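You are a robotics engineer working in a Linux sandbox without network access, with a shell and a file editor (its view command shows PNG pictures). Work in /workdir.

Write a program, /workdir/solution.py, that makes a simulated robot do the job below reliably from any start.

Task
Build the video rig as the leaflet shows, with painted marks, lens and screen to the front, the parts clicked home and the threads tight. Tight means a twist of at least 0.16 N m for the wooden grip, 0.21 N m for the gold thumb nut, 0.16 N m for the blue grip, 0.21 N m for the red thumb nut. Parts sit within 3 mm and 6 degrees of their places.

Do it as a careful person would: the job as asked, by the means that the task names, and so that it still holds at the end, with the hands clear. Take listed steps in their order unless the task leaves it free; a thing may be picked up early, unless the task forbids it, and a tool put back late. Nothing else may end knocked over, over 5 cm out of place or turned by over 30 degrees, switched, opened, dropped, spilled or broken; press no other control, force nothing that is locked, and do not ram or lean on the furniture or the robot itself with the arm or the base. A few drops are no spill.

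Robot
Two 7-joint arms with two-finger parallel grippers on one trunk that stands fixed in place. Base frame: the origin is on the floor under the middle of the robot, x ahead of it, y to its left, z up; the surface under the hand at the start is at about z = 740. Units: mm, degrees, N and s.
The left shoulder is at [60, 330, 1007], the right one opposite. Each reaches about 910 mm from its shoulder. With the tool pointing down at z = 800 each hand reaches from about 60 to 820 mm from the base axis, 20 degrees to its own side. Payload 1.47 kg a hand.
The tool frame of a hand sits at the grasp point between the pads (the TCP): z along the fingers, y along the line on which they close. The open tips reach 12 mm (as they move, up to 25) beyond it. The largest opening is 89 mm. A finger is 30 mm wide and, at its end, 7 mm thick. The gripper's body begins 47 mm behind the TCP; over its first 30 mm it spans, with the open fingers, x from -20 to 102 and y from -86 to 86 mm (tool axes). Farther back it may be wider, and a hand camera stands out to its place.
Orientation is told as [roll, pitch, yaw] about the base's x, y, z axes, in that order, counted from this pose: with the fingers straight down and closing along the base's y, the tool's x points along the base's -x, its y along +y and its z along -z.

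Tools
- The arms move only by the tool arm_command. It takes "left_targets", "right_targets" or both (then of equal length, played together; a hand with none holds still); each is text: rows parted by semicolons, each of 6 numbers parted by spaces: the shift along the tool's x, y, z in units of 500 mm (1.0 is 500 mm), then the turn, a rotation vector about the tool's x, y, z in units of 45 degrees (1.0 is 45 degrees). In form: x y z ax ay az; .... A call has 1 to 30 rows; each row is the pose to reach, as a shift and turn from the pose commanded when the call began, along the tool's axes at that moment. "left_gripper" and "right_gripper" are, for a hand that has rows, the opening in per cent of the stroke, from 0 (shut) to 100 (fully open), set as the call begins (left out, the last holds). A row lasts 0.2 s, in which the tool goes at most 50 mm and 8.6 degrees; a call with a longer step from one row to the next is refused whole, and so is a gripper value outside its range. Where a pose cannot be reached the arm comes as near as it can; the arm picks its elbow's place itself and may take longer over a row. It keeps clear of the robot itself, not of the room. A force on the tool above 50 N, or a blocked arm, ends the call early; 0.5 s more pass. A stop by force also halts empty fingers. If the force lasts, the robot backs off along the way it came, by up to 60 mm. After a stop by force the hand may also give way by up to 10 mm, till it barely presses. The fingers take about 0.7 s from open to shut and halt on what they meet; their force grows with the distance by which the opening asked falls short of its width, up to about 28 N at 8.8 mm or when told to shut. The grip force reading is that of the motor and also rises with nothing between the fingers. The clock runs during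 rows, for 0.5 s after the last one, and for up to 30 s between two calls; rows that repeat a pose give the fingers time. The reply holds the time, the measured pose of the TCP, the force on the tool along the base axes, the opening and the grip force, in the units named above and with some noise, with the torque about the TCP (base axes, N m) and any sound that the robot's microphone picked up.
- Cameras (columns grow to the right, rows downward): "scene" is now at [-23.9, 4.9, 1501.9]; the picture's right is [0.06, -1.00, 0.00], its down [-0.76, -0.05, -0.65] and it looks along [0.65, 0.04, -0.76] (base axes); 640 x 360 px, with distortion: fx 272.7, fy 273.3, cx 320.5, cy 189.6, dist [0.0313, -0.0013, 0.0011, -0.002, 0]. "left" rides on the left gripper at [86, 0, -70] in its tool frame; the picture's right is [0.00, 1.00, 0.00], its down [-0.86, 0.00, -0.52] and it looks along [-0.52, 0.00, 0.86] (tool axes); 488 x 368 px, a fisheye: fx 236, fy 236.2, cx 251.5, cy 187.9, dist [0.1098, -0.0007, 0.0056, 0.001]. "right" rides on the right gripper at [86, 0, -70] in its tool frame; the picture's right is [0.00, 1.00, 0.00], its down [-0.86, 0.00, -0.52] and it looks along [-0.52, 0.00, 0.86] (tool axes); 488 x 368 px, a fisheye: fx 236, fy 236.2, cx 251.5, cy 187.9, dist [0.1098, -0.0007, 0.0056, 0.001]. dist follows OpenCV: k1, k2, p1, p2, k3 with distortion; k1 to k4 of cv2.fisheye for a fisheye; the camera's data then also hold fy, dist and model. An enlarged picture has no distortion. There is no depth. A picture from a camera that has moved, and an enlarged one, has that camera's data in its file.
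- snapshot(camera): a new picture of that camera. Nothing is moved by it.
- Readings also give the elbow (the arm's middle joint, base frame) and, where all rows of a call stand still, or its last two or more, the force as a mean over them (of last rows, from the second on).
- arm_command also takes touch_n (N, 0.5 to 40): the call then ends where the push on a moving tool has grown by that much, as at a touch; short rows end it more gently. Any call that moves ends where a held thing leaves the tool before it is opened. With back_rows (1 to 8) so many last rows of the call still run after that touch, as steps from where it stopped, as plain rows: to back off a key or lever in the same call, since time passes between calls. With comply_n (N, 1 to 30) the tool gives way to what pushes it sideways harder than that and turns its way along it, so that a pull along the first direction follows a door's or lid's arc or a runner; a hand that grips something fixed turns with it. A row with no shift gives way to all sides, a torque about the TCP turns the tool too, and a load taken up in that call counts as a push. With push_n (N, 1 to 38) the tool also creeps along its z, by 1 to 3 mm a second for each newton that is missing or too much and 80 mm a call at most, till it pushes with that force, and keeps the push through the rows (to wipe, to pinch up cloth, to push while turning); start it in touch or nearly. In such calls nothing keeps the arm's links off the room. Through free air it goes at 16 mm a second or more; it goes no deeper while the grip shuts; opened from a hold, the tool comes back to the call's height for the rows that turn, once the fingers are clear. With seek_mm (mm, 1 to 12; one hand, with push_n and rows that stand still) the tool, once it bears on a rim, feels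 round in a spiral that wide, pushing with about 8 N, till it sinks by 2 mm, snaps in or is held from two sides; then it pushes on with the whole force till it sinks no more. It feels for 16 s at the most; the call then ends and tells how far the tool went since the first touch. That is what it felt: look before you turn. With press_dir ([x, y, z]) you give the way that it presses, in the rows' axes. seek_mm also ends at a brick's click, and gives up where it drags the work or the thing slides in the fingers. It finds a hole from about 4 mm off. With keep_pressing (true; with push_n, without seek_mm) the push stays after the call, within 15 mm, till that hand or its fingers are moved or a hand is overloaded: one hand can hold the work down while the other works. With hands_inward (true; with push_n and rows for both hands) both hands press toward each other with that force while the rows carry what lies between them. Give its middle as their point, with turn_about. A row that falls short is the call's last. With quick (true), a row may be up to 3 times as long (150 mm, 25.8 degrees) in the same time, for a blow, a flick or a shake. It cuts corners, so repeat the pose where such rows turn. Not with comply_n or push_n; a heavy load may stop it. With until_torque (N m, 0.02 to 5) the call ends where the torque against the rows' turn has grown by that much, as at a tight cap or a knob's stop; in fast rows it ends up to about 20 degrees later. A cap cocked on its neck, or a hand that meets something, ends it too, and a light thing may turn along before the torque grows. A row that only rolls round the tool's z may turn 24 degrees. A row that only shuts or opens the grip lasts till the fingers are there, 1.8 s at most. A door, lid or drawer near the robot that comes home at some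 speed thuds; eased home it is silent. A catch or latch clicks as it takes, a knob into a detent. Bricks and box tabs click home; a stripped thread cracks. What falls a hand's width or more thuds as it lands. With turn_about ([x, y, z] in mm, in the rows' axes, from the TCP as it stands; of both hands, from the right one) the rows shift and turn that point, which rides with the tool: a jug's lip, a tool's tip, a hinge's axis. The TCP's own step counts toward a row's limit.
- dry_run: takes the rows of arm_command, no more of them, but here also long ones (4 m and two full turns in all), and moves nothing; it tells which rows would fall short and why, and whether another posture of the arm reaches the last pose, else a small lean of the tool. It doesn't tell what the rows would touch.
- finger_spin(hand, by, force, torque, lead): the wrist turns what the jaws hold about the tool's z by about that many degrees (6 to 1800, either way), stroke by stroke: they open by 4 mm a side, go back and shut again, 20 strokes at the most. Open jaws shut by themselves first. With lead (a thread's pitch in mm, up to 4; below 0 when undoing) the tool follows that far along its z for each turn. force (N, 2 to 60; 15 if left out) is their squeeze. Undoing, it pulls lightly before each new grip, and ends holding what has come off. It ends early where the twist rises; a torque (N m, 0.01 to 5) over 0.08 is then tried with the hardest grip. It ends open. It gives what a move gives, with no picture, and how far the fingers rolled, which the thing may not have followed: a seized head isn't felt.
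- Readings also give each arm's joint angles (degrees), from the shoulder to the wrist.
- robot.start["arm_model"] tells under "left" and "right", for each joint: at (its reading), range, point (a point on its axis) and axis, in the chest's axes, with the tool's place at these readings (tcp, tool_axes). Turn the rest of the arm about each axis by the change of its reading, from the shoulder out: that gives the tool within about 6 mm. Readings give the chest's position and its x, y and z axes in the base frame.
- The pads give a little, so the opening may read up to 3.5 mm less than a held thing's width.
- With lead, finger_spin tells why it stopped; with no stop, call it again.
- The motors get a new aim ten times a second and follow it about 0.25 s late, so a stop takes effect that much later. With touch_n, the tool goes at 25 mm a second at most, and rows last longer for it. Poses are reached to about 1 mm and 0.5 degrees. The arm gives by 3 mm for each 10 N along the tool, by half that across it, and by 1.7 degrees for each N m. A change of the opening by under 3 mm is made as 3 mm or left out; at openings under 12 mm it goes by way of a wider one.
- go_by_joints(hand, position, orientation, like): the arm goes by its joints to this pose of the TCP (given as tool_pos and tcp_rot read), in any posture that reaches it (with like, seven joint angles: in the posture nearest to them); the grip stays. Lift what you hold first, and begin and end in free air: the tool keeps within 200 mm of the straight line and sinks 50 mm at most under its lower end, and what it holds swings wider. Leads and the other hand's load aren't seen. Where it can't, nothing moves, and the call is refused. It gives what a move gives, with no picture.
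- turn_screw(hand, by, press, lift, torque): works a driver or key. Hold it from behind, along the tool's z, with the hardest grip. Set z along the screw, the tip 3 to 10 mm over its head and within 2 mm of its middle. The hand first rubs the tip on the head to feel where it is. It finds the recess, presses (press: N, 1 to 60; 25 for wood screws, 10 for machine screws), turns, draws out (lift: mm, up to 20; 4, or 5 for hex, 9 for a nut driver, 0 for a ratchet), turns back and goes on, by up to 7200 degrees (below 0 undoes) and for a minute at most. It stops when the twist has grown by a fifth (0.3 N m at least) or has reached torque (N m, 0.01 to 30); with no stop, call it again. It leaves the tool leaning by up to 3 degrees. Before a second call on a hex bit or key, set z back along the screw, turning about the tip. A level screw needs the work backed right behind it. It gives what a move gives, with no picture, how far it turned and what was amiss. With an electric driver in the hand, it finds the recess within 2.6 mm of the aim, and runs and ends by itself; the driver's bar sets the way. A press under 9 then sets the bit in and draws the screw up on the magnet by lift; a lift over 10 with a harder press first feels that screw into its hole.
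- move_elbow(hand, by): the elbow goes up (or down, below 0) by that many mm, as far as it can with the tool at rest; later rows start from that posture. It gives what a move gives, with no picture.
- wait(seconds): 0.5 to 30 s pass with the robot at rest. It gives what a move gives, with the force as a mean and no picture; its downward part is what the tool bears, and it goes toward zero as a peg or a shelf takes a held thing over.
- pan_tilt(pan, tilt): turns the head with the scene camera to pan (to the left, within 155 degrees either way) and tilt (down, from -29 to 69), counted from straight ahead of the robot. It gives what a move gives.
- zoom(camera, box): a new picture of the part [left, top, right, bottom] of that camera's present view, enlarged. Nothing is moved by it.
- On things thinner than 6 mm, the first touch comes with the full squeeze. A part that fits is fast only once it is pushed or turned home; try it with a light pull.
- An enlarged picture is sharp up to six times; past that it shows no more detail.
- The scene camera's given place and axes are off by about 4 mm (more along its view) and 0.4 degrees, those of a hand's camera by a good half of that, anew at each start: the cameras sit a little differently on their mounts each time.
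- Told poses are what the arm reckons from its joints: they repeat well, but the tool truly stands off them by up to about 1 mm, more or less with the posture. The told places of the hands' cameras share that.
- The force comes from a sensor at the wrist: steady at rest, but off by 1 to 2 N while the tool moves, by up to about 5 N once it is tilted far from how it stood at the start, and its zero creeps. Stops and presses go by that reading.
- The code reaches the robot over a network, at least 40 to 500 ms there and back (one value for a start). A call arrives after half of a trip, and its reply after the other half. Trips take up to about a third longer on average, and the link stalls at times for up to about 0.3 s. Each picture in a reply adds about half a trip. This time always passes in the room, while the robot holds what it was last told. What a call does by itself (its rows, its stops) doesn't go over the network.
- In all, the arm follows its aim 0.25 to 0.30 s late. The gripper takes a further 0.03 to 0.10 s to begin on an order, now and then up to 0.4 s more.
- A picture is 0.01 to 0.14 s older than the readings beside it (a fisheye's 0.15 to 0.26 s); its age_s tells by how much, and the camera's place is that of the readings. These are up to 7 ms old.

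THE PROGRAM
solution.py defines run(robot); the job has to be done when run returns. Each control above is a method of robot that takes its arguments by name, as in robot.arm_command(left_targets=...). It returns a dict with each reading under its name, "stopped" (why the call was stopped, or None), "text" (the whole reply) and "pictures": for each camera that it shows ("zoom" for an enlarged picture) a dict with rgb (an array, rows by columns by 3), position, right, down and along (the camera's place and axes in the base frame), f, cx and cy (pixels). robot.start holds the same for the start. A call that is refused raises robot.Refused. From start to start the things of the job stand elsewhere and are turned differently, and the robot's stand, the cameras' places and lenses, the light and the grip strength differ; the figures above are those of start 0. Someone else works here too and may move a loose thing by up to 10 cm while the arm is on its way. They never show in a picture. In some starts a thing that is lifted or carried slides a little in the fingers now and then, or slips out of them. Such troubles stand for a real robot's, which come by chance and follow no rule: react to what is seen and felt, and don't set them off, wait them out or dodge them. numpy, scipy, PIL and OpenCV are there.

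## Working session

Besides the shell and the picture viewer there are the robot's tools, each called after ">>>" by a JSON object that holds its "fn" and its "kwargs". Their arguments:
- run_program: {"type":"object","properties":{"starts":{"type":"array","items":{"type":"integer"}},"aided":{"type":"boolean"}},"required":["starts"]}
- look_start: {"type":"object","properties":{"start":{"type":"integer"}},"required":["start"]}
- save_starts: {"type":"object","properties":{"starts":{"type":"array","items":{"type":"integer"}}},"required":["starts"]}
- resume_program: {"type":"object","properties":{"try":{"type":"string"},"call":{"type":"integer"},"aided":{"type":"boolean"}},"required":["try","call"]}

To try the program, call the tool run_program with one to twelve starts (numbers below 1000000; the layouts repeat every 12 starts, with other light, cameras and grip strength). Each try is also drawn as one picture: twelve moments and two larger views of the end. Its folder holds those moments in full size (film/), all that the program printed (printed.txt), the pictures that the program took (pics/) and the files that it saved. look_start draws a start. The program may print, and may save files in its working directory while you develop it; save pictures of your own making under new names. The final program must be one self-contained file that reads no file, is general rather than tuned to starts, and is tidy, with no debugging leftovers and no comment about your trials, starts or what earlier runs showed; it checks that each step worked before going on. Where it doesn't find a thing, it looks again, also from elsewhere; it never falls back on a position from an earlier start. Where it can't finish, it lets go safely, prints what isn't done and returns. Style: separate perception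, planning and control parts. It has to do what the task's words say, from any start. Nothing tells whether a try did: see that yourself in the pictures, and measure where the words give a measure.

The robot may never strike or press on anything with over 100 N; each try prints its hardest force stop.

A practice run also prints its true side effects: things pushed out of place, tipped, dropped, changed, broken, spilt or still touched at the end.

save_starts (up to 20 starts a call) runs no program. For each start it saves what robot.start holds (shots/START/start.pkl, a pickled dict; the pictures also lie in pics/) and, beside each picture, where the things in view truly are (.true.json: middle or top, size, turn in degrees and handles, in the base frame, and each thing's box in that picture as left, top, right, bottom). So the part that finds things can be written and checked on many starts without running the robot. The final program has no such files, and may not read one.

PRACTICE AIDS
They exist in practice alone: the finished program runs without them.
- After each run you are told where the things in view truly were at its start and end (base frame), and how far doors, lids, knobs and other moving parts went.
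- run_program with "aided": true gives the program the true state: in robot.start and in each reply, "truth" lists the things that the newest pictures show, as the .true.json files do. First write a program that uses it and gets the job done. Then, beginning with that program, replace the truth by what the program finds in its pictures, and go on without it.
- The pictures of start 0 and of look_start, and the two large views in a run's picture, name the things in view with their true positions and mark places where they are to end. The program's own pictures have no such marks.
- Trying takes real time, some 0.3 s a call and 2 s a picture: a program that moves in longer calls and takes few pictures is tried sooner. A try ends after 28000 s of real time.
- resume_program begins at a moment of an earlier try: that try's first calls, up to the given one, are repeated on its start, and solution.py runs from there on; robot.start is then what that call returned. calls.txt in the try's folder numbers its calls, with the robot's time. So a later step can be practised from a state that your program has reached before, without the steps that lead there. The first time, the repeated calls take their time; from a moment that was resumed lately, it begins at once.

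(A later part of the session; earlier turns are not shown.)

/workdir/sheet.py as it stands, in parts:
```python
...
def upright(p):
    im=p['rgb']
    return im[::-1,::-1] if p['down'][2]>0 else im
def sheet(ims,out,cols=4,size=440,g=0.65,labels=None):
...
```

>>> {"fn": "run_program", "kwargs": {"starts": [0], "aided": true}}

```text
start 0: the program ran to its end; ended at 153 s after 67 calls; force stops 0; side effects: none; picture: runs/008_start0/film.png
truly, at the start (base frame, mm): rig base plate middle [695.0, 30.0, 760.0], turned -90.0 degrees; yellow filter middle [780.0, 380.0, 794.0], turned -90.0 degrees; purple filter middle [780.0, 270.0, 794.0], turned -90.0 degrees; lens hood middle [486.0, 397.0, 786.0], turned 67.0 degrees; top bar middle [525.0, 30.0, 759.0], turned -90.0 degrees; white diffuser middle [780.0, -345.0, 779.0], turned -90.0 degrees; release plate middle [600.0, 200.0, 758.0], turned -90.0 degrees; white camera middle [670.0, 255.0, 791.0], turned -90.0 degrees; orange battery middle [601.0, 404.0, 755.0], turned 99.0 degrees; memory card middle [540.0, 280.0, 764.0], turned -90.0 degrees; bubble level middle [404.0, 264.0, 751.0], turned 101.0 degrees; filter holder middle [717.0, 389.0, 774.0], turned -86.0 degrees; wooden grip middle [780.0, -140.0, 821.0], turned -90.0 degrees; gold thumb nut middle [634.0, -222.0, 755.0], turned 169.0 degrees; blue grip middle [705.0, -140.0, 821.0], turned -90.0 degrees; red thumb nut middle [421.0, -131.0, 747.0], turned -100.0 degrees
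truly, at the end (base frame, mm): rig base plate middle [637.0, 32.0, 760.0], turned -90.0 degrees; yellow filter middle [780.0, 380.0, 794.0], turned -90.0 degrees; purple filter middle [780.0, 270.0, 794.0], turned -90.0 degrees; lens hood middle [486.0, 397.0, 786.0], turned 67.0 degrees; top bar middle [525.0, 30.0, 759.0], turned -90.0 degrees; white diffuser middle [780.0, -345.0, 779.0], turned -90.0 degrees; release plate middle [682.0, 32.0, 771.0], turned -90.0 degrees; white camera middle [662.0, 48.0, 821.0], turned -91.0 degrees; orange battery middle [601.0, 404.0, 755.0], turned 99.0 degrees; memory card middle [540.0, 280.0, 764.0], turned -90.0 degrees; bubble level middle [404.0, 264.0, 751.0], turned 101.0 degrees; filter holder middle [717.0, 389.0, 774.0], turned -86.0 degrees; wooden grip middle [780.0, -140.0, 821.0], turned -90.0 degrees; gold thumb nut middle [634.0, -222.0, 755.0], turned 169.0 degrees; blue grip middle [625.0, -133.0, 766.0], turned 136.0 degrees; red thumb nut middle [421.0, -131.0, 747.0], turned -100.0 degrees
sked; the commanded pose now lies on the row's line, as far along as the tool got"]
   want z 837.1887743412299
push8      [683.9, -3.4, 848.4] [-0.2, -0.1, 89.9] F [0.4, -0.6, 5.4] [0.06, 0.11, 0.0] w 40.0 27.6 []
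push16     [684.2, -4.0, 847.7] [-0.4, -0.3, 90.0] F [-1.7, -0.3, 12.9] [0.36, 0.27, 0.05] w 40.0 27.3 []
push28     [684.9, -5.9, 845.8] [-0.6, -0.5, 90.2] F [-4.0, -0.7, 24.4] [0.67, 0.49, 0.13] w 40.0 27.9 ['heard: snap']
   TRUE white camera [([662.0, 47.0, 821.0], -90.0, 10, {})]
grip       [705.2, -139.6, 866.2] [0.2, 0.0, -179.8] F [-0.1, 0.2, 0.1] [-0.02, -0.02, 0.0] w 30.0 27.7 []
lifted     [664.9, -140.2, 910.6] [0.1, 0.0, -179.8] F [-0.2, 0.0, -1.0] [0.0, -0.03, 0.0] w 30.0 28.1 []
hover      [683.8, -66.0, 905.0] [-0.1, 0.0, -179.9] F [-0.2, -0.2, -1.0] [0.04, -0.03, 0.01] w 30.0 27.7 []
touch      [684.2, -65.9, 891.1] [-0.1, 0.0, -179.9] F [-0.3, 0.0, 0.6] [0.0, -0.07, 0.01] w 30.0 27.7 ["stopped in row 9 (right hand): the force on the tool changed by as much as was asked; the commanded pose now lies on the row's line, as far along as the tool got"]
   want z 891.0
push4      [684.3, -65.8, 891.1] [-0.1, 0.0, -179.9] F [-0.8, -0.2, 3.2] [-0.04, 0.03, 0.01] w 30.0 27.9 []
   TRUE blue grip [([684.0, -66.0, 846.0], -90.0, 0, {})]
spin       [683.3, -65.5, 888.6] [0.2, 0.3, -140.2] F [0.1, -0.1, 0.1] [0.03, 0.01, 0.01] w 0.0 21.9 ['fingers rolled: 140.0', 'strokes: 2', 'stopped: the grip shut on nothing']
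   TRUE blue grip [([625.0, -133.0, 766.0], 136.0, 96, {})]
spin       [683.3, -65.5, 888.6] [0.2, 0.3, -140.2] F [0.1, -0.2, 0.2] [0.05, 0.01, 0.01] w 0.0 21.8 ['fingers rolled: 0.0', 'strokes: 0', 'stopped: the jaws are shut, and hold nothing']
   TRUE blue grip [([625.0, -133.0, 766.0], 136.0, 96, {})]
spin       [683.3, -65.5, 888.6] [0.2, 0.3, -140.2] F [0.2, -0.3, 0.1] [0.06, 0.02, 0.01] w 0.0 22.0 ['fingers rolled: 0.0', 'strokes: 0', 'stopped: the jaws are shut, and hold nothing']
   TRUE blue grip [([625.0, -133.0, 766.0], 136.0, 96, {})]
spin       [683.3, -65.5, 888.6] [0.2, 0.3, -140.2] F [0.2, -0.2, 0.0] [0.03, 0.02, 0.01] w 0.0 22.0 ['fingers rolled: 0.0', 'strokes: 0', 'stopped: the jaws are shut, and hold nothing']
   TRUE blue grip [([625.0, -133.0, 766.0], 136.0, 96, {})]
spin       [683.3, -65.5, 888.6] [0.2, 0.3, -140.2] F [0.2, -0.1, 0.1] [0.03, 0.02, 0.01] w 0.0 21.4 ['fingers rolled: 0.0', 'strokes: 0', 'stopped: the jaws are shut, and hold nothing']
   TRUE blue grip [([625.0, -133.0, 766.0], 136.0, 96, {})]
```

```bash
cd /workdir; head -19 runs/008_start0/printed.txt | cut -c1-190; grep -n -m3 -B4 finger runs/008_start0/calls.txt | head -8; python3 - <<'E'
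import pickle,sheet,cv2,glob
S=pickle.load(open('runs/008_start0/shots.pkl','rb'))
f=sorted(glob.glob('runs/008_start0/film/*'));print(f)
sheet.sheet([sheet.upright(S[0]),cv2.imread(f[-1])[100:300,220:420,::-1]],'v/a.png',cols=2,size=560,g=.5)
E
```

```text
frame      [646.3, 29.7, 781.6] [0.0, 0.0, 90.1] F [0.2, -0.9, 0.3] [-0.01, 0.71, 0.06] w 60.8 28.6 []
pulled     [589.0, 31.8, 781.8] [-0.1, 0.0, 90.0] F [4.5, 1.2, 0.6] [-0.4, -0.09, 0.33] w 60.8 27.9 []
   TRUE rig base plate [([637.0, 32.0, 760.0], -90.0, 0, {})]
grip       [599.7, 200.5, 775.5] [0.0, -0.1, -180.0] F [0.4, -0.1, 0.1] [0.03, 0.04, 0.0] w 55.9 27.7 []
lifted     [589.8, 200.5, 895.5] [0.0, -0.1, -180.0] F [0.3, 0.3, -0.6] [-0.03, 0.04, 0.02] w 55.9 28.2 []
hover      [683.7, 31.4, 801.8] [0.0, -0.1, -180.0] F [0.3, 0.1, -0.4] [-0.02, 0.05, 0.0] w 55.9 28.2 []
touch      [683.6, 31.2, 792.5] [0.0, -0.1, -180.0] F [-0.2, 0.5, 0.3] [-0.06, 0.03, -0.02] w 55.9 27.7 ["stopped in row 7 (left hand): the force on the tool changed by as much as was asked;
   want z 787.4139516022558
push8      [683.7, 31.1, 792.5] [0.0, -0.1, 180.0] F [-6.4, 2.9, 6.8] [-0.09, 0.04, -0.02] w 55.9 28.0 []
push16     [683.7, 31.0, 792.3] [0.0, 0.1, -180.0] F [-12.4, 5.9, 15.1] [-0.09, 0.15, 0.03] w 55.9 28.4 []
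push28     [686.1, 31.0, 788.0] [0.0, 0.4, -180.0] F [-11.2, 5.5, 25.4] [0.23, 0.35, 0.0] w 55.9 27.1 []
   TRUE release plate [([682.0, 32.0, 772.0], -91.0, 0, {})]
grip       [691.2, 219.4, 814.8] [0.3, 0.2, 90.2] F [-0.3, -1.9, 7.2] [-0.02, 0.19, 0.0] w 40.0 27.3 []
lifted     [679.8, 220.4, 970.6] [0.1, 0.0, 89.9] F [0.5, 0.0, -3.0] [-0.1, 0.07, 0.0] w 40.0 27.1 []
hover      [683.8, -2.8, 850.5] [0.0, 0.0, 89.9] F [0.3, 0.1, -2.4] [-0.11, 0.04, 0.01] w 40.0 27.5 []
touch      [683.9, -3.3, 848.6] [0.1, -0.1, 89.9] F [0.4, 0.4, -2.0] [-0.1, 0.1, 0.0] w 40.0 27.5 ["stopped in row 4 (left hand): the force on the tool changed by as much as was asked; the c
   want z 837.1887743412299
push8      [683.9, -3.4, 848.4] [-0.2, -0.1, 89.9] F [0.4, -0.6, 5.4] [0.06, 0.11, 0.0] w 40.0 27.6 []
push16     [684.2, -4.0, 847.7] [-0.4, -0.3, 90.0] F [-1.7, -0.3, 12.9] [0.36, 0.27, 0.05] w 40.0 27.3 []
54-54 115.2 s arm_command
55-55 117.9 s arm_command
56-56 120.2 s arm_command
57-57 120.5 s snapshot
58:58 141.1 s finger_spin
59-59 141.4 s snapshot
60:60 144.0 s finger_spin
61-61 144.3 s snapshot
['runs/008_start0/film/00_0s.png', 'runs/008_start0/film/01_17s.png', 'runs/008_start0/film/02_30s.png', 'runs/008_start0/film/03_47s.png', 'runs/008_start0/film/04_60s.png', 'runs/008_start0/film/05_78s.png', 'runs/008_start0/film/06_89s.png', 'runs/008_start0/film/07_104s.png', 'runs/008_start0/film/08_118s.png', 'runs/008_start0/film/09_141s.png', 'runs/008_start0/film/10_147s.png', 'runs/008_start0/film/11_153s.png']
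```

View /workdir/v/a.png

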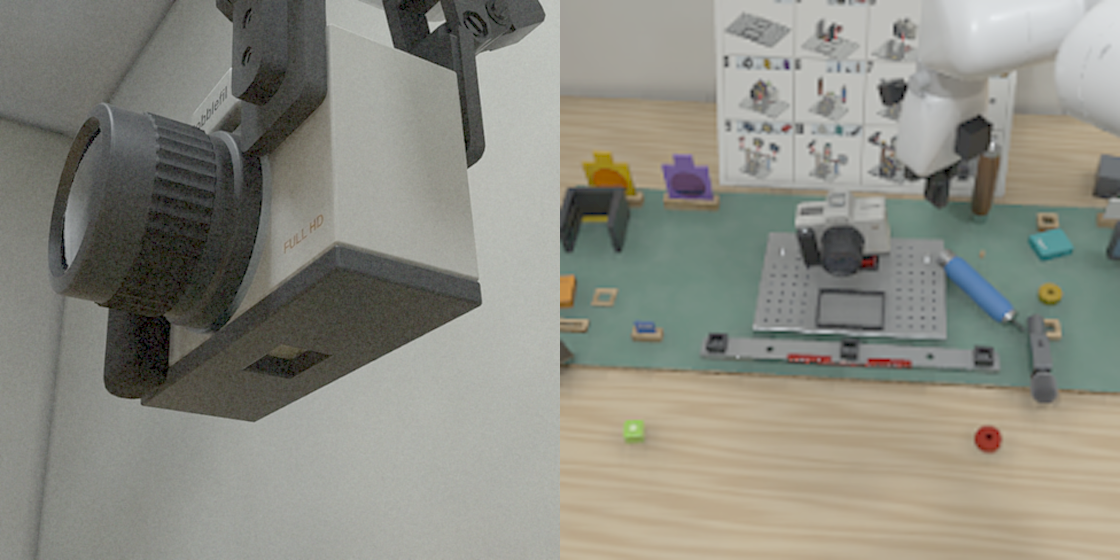

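```bash
cd /workdir; ls -la; wc -l *.py src/*.py; ls runs
```

```text
total 78652
drwxr-xr-x  9 agent agent     4096 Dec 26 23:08 .
drwxr-xr-x 22 root  root      4096 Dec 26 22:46 ..
drwxr-xr-x  2 agent agent     4096 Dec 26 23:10 __pycache__
-rw-r--r--  1 agent agent     2636 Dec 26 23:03 dcal.py
-rw-r--r--  1 agent agent     5070 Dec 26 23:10 dev0.py
-rw-r--r--  1 agent agent     2456 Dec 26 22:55 dkin.py
-rw-r--r--  1 agent agent     3760 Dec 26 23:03 dmodel.py
-rw-r--r--  1 agent agent     3301 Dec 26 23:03 fit1.py
-rw-r--r--  1 agent agent     4369 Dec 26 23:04 fit2.py
-rw-r--r--  1 agent agent     2855 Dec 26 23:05 fits.txt
-rw-r--r--  1 agent agent     1217 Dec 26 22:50 kin0.py
-rw-r--r--  1 agent agent     1038 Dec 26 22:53 mosaic.py
drwxr-xr-x  2 agent agent     4096 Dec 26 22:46 pics
-rw-r--r--  1 agent agent     1966 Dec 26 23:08 rectg.py
drwxr-xr-x 20 agent agent     4096 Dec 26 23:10 runs
-rw-r--r--  1 agent agent 24403431 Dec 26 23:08 s2.pkl
-rw-r--r--  1 agent agent 56032285 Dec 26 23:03 s5.pkl
-rw-r--r--  1 agent agent      931 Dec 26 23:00 sheet.py
drwxr-xr-x 14 agent agent     4096 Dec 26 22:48 shots
-rw-r--r--  1 agent agent     2355 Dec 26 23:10 solution.py
drwxr-xr-x  2 agent agent     4096 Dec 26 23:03 src
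drwxr-xr-x  3 agent agent     4096 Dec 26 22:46 start0
-rw-r--r--  1 agent agent      647 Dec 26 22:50 tile.py
drwxr-xr-x  2 agent agent     4096 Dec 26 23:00 v
   40 dcal.py
   79 dev0.py
   36 dkin.py
   49 dmodel.py
   37 fit1.py
   45 fit2.py
   19 kin0.py
   20 mosaic.py
   25 rectg.py
   16 sheet.py
   30 solution.py
   14 tile.py
  223 src/a_common.py
  633 total
002_start1
003_start0
004_start0
005_start0
005_start1
005_start10
005_start11
005_start2
005_start3
005_start4
005_start5
005_start6
005_start7
005_start8
005_start9
006_start5
007_start2
008_start0
```

```bash
cd /workdir; cat dev0.py; cat dkin.py; cat solution.py
```

```text
import numpy as np, time, pickle
from scipy.spatial.transform import Rotation as Rot
np.set_printoptions(precision=2,suppress=True,linewidth=160)
R0=np.diag([-1.,1.,-1.])
def rpy2R(r): return Rot.from_euler('xyz',r,degrees=True).as_matrix()@R0
def R2rpy(R): return Rot.from_matrix(R@R0.T).as_euler('xyz',degrees=True)
CAMP=np.array([86,0,-70.]);CAMR=np.array([[0,1,0],[-0.8555,0,-0.5178],[-0.5178,0,0.8555]]).T
class D:
    def __init__(s,robot):
        s.r=robot; s.last=robot.start; s.cmd={h:s.meas(h) for h in('left','right')}; s.n=0; s.shots=[]
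    def meas(s,h): return np.array(s.last[h+'_tool_pos']),rpy2R(s.last[h+'_tcp_rot'])
    def goj(s,h,p,R,**k):
        s.last=s.r.go_by_joints(hand=h,position=[float(x) for x in p],orientation=[float(x) for x in R2rpy(R)],**k); s.cmd[h]=(np.array(p,float),R); return s.last
    def move(s,h,p,R=None,step=45,astep=8,grip=None,hold=0,**k):
        p0,Q0=s.cmd[h]; R=Q0 if R is None else R; p=np.array(p,float)
        d=Q0.T@(p-p0); w=np.degrees(Rot.from_matrix(Q0.T@R).as_rotvec())
        n=int(max(1,np.ceil(np.linalg.norm(d)/step),np.ceil(np.linalg.norm(w)/astep)))
        rows=[np.r_[d*i/n/500,w*i/n/45] for i in list(range(1,n+1))+[n]*hold]
        a={h+'_targets':';'.join(' '.join('%.6f'%x for x in r) for r in rows)}
        if grip is not None:a[h+'_gripper']=grip
        s.last=s.r.arm_command(**a,**k); s.cmd[h]=(p,R)
        if s.last['stopped']: s.cmd[h]=s.meas(h)
        return s.last
    def brief(s,h,tag=''):
        l=s.last
        print(tag,'t',l['t'],l[h+'_tool_pos'],l[h+'_tcp_rot'],'F',l[h+'_contact_force'],l[h+'_ft_torque'],'w',l[h+'_gripper_width'],l[h+'_grasp_force'],'stop',l['stopped'],flush=True)
    def extra(s):
        keys=('t:','left_','right_','chest','head')
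        return [x for x in s.last['text'].split('\n') if not x.startswith(keys)]
def lookpose(target,dist,az,el,flip=False):
    """tool pose whose camera looks at target from azimuth az (direction of view), el degrees down"""
    a,e=np.radians([az,el]); al=np.array([np.cos(a)*np.cos(e),np.sin(a)*np.cos(e),-np.sin(e)])
    right=np.array([-np.sin(a),np.cos(a),0])*(-1 if flip else 1); down=np.cross(al,right)
    C=np.c_[right,down,al]; R=Rot.from_matrix(C@CAMR.T).as_matrix()
    return np.array(target)-dist*al-R@CAMP,R
def proj(pic,P):
    P=np.atleast_2d(P)-pic['position']; x,y,z=P@pic['right'],P@pic['down'],P@pic['along']
    m=pic.get('model'); fy=pic.get('fy',pic['f'])
    if m=='fisheye':
        r=np.hypot(x,y)+1e-9; th=np.arctan2(r,z); k=pic['dist']; td=th*(1+k[0]*th**2+k[1]*th**4+k[2]*th**6+k[3]*th**8); a,b=td*x/r,td*y/r
    elif m=='radial':
        a,b=x/z,y/z; k=pic['dist']; r2=a*a+b*b; g=1+k[0]*r2+k[1]*r2*r2; a,b=a*g+2*k[2]*a*b+k[3]*(r2+2*a*a),b*g+k[2]*(r2+2*b*b)+2*k[3]*a*b
    else: a,b=x/z,y/z
    return np.c_[pic['cx']+pic['f']*a,pic['cy']+fy*b]
import dkin
PARK={'left':[62.3,-72.9,-51.4,119.3,-53.3,112.1,-165.1],'right':[62.2,-72.9,-51.1,119.5,-53.6,112.0,-164.9]}
def park(d,h):
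    p,R=dkin.fk(h,PARK[h])[:2]; d.goj(h,p,R,like=PARK[h])
def campic(d,h):
    p,R=d.meas(h);C=R@CAMR;b=d.r.start['pictures'][h]
    return dict(b,position=p+R@CAMP,right=C[:,0],down=C[:,1],along=C[:,2])
def shoot(d,h,target,rad,tag):
    c=campic(d,h);u=proj(c,np.array(target,float))[0];r=max(40,236*rad/np.linalg.norm(c['position']-target))
    pic=d.r.zoom(camera=h,box=[int(max(0,u[0]-r)),int(max(0,u[1]-r)),int(min(488,u[0]+r)),int(min(368,u[1]+r))])['pictures']['zoom']
    pic=dict(pic,tag=tag,cam=h,target=np.array(target,float),last={k:v for k,v in d.last.items() if k not in('pictures','text')});d.shots.append(pic);return pic
def view(d,h,target,rad,tag,dist,az,el,flips=(False,True)):
    for flip in flips:
        p,R=lookpose(target,dist,az,el,flip);q=dkin.best(h,p,R)
        if q is not None and q[3]>32:break
    else: print('noik',tag,az,el);return
    try:
        p0,Q0=d.cmd[h]
        if p0[2]<1000:
            up=np.array([p0[0]-30,p0[1],1020]);d.move(h,up)
        up=np.array([p[0]-30,p[1],max(p[2],1020)]);q=dkin.best(h,up,R)
        if q is None: print('noup',tag,az,el);return
        d.goj(h,up,R,like=[float(x) for x in q]);d.move(h,p,R,hold=2)
    except d.r.Refused as e: print('refused',tag,az,el,e);return
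    return shoot(d,h,target,rad,tag)
def goq(d,h,p,R):
    q=dkin.best(h,np.array(p,float),R); d.goj(h,p,R,like=[float(x) for x in q])
def rz(a):return Rot.from_euler('z',a,degrees=True).as_matrix()
def ry(a):return Rot.from_euler('y',a,degrees=True).as_matrix()
def tip(w):return 25.3-55*(1-np.sqrt(1-((w/2-9)/55)**2))
def say(d,h,tag):
    l=d.last;print('%-10s'%tag,l[h+'_tool_pos'],l[h+'_tcp_rot'],'F',l[h+'_contact_force'],l[h+'_ft_torque'],'w',l[h+'_gripper_width'],l[h+'_grasp_force'],[x[:230] for x in d.extra() if 'joints allow' not in x],flush=True)
def tru(d,n):
    r=d.r.snapshot(camera='scene');t=[t for t in r['truth'] if t['name']==n]
    print('   TRUE',n,[(x['centre'],x['yaw'],x['tilt'],{k:v for k,v in x.items() if k not in('name','centre','size','yaw','tilt','foot_top_z','box')}) for x in t]);return np.array(t[0]['centre']) if t else None
import numpy as np
def Rz(a):
    a=np.asarray(a,float);c,s=np.cos(a),np.sin(a);R=np.zeros(a.shape+(3,3));R[...,0,0]=c;R[...,1,1]=c;R[...,0,1]=-s;R[...,1,0]=s;R[...,2,2]=1;return R
def Ry(a):
    a=np.asarray(a,float);c,s=np.cos(a),np.sin(a);R=np.zeros(a.shape+(3,3));R[...,0,0]=c;R[...,2,2]=c;R[...,0,2]=s;R[...,2,0]=-s;R[...,1,1]=1;return R
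U=np.array([52.5,0,293]);F=np.array([-77.5,0,342.5]);H=np.array([-76,0,246.8]);T0=np.diag([-1.,-1,1])
LO=np.radians([-175,-116,-175,-3,-175,-95,-175]);HI=np.radians([175,118,175,181,175,178,175])
def S(h):return np.array([60,330 if h=='left' else -330,1007.])
def SG(h):return np.array([-1,1,-1,1,-1,1,-1.]) if h=='left' else np.ones(7)
def fk(h,q):
    q=np.radians(q)*SG(h);R3=Rz(q[0])@Ry(q[1])@Rz(q[2]);E=S(h)+R3@U;R4=R3@Ry(q[3]);W=E+R4@F;R6=R4@Rz(q[4])@Ry(q[5]);return W+R6@H,R6@Rz(q[6])@T0,E,W
def ik(h,p,R):
    q7=np.radians(np.arange(-172,173,2.));R6=R@T0@Rz(-q7);v=p-R6@H-S(h);L1,L2=np.linalg.norm(U),np.linalg.norm(F)
    c=((v*v).sum(1)-L1*L1-L2*L2)/(2*L1*L2);ok=abs(c)<1;q7,R6,v,c=q7[ok],R6[ok],v[ok],c[ok]
    q4=np.arctan2(52.5,293)+np.arctan2(77.5,342.5)+np.arccos(c);v4=Ry(-q4)@U+F;v6=np.einsum('nji,nj->ni',R6,v);out=[]
    k=v4[:,2]/np.hypot(v6[:,0],v6[:,2]);ok=abs(k)<1
    for s in(1,-1):
        q6=np.arctan2(-v6[:,0],v6[:,2])+s*np.arccos(np.clip(k,-1,1));q5=np.arctan2(v4[:,1],v4[:,0])-np.arctan2(v6[:,1],np.cos(q6)*v6[:,0]+np.sin(q6)*v6[:,2])
        R3=R6@Ry(-q6)@Rz(-q5)@Ry(-q4)
        for t in(1,-1):
            q2=t*np.arccos(np.clip(R3[:,2,2],-1,1));q1=np.arctan2(t*R3[:,1,2],t*R3[:,0,2]);q3=np.arctan2(t*R3[:,2,1],-t*R3[:,2,0])
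            out.append(np.c_[q1,q2,q3,q4,q5,q6,q7,R3@U][ok])
    o=np.vstack(out);q=(o[:,:7]+np.pi)%(2*np.pi)-np.pi;ok=((q>LO+.05)&(q<HI-.05)).all(1)
    return np.degrees(q[ok])*SG(h),o[ok,7:]+S(h)
def best(h,p,R):
    q,E=ik(h,p,R)
    if not len(q):return None
    sg=1 if h=='left' else -1
    c=-(E[:,2]-1007)-0.35*sg*E[:,1]+0.5*abs(q[:,4])+0.3*abs(q[:,2])+0.3*abs(q[:,0]-30)
    return q[np.argmin(c)]
if __name__=='__main__':
    np.set_printoptions(precision=1,suppress=True,linewidth=150)
    print(fk('left',[27.0, -6.7, 1.7, 116.2, 0.2, 70.5, -151.4]),fk('right',[76.5, -39.0, -42.9, 121.5, -25.4, 89.1, -139.0]))
    R0=np.diag([-1.,1,-1])
    for h,p in(('left',[447.9, 117.1, 1015.9]),('right',[397.2, -237.8, 1077.4]),('left',[735,125,890]),('right',[735,-65,890])):
        q=best(h,np.array(p),R0);print(q,q is not None and fk(h,q)[0])
import sys; sys.path.insert(0,'/workdir')
from dev0 import *
def run(robot):
    d=D(robot);L,Rr='left','right'
    T={t['name']:np.array(t['centre']) for t in robot.start['truth']}
    b=T['rig base plate'];park(d,Rr)
    def pick(h,p,R,w,up=120):
        p=np.array(p,float);goq(d,h,p+[-40,0,up+60],R);d.move(h,p+[0,0,60],grip=min(100,(w+16)/.89));d.move(h,p,step=20,hold=2);d.move(h,p,grip=0,hold=5);say(d,h,'grip');d.move(h,p+[-10,0,up],hold=2);say(d,h,'lifted')
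    def put(h,p,w,forces=(8,16,28)):
        p=np.array(p,float);d.move(h,p+[0,0,d.cmd[h][0][2]-p[2]]);d.move(h,p+[0,0,14],hold=2);d.move(h,2*(p+[0,0,14])-d.meas(h)[0],hold=2);say(d,h,'hover')
        d.move(h,d.cmd[h][0]-[0,0,18],step=2,touch_n=3);say(d,h,'touch');print('   want z',p[2])
        for f in forces:
            d.move(h,d.cmd[h][0],hold=6,push_n=f);say(d,h,'push%d'%f);d.cmd[h]=d.meas(h)
    def leave(h,w):
        d.move(h,d.cmd[h][0],grip=min(100,(w+14)/.89),hold=3);d.move(h,d.cmd[h][0]+[-10,0,70])
    R=rz(90)@R0;p=np.r_[b[:2]+[-48,0],760.8+tip(61)]
    goq(d,L,p+[0,0,150],R);d.move(L,p+[0,0,15],grip=82);d.move(L,p,step=4,hold=2);d.move(L,p,grip=0,hold=5);say(d,L,'frame');d.move(L,p-[60,0,0],step=6,hold=1);say(d,L,'pulled');d.move(L,d.cmd[L][0],grip=82,hold=3);d.move(L,d.cmd[L][0]+[0,0,120])
    b=tru(d,'rig base plate');seat=np.r_[b[:2]+[47,0],760]
    R=rz(180)@R0
    pick(L,np.r_[T['release plate'][:2],748+5.5+tip(56)],R,56);put(L,seat+[0,0,5.5+tip(56)],56);leave(L,56);tru(d,'release plate')
    R=rz(90)@R0;c=np.array([690.3,255-35,748+64-25+tip(40)])
    pick(L,c,R,40,up=160)
    d.move(L,[560,100,1010]);P=np.array([555,135,965.]);p,Q=lookpose(P,250,60,-25);goq(d,Rr,p,Q);shoot(d,Rr,P,75,'cambottom');park(d,Rr)
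    put(L,seat+[0,-35,14+64-25+tip(40)],40);leave(L,40);tru(d,'white camera');d.move(L,[500,250,1000]);park(d,L)
    R=rz(-180)@R0;p=np.r_[T['blue grip'][:2],748+118];h=Rr
    goq(d,h,p+[-80,0,120],R);d.move(h,p+[-10,0,60],grip=55);d.move(h,p,step=20,hold=2);d.move(h,p,grip=0,hold=5);say(d,h,'grip');d.move(h,p+[0,0,30]);d.move(h,p+[-40,0,45],hold=2);say(d,h,'lifted')
    put(h,seat+[0,-98,118+13],30,forces=(4,));tru(d,'blue grip')
    for k in range(5):
        d.last=robot.finger_spin(hand=h,by=360,force=20,torque=0.25,lead=1.5);say(d,h,'spin');d.cmd[h]=d.meas(h);tru(d,'blue grip')
    pickle.dump(d.shots,open('shots.pkl','wb'))
```

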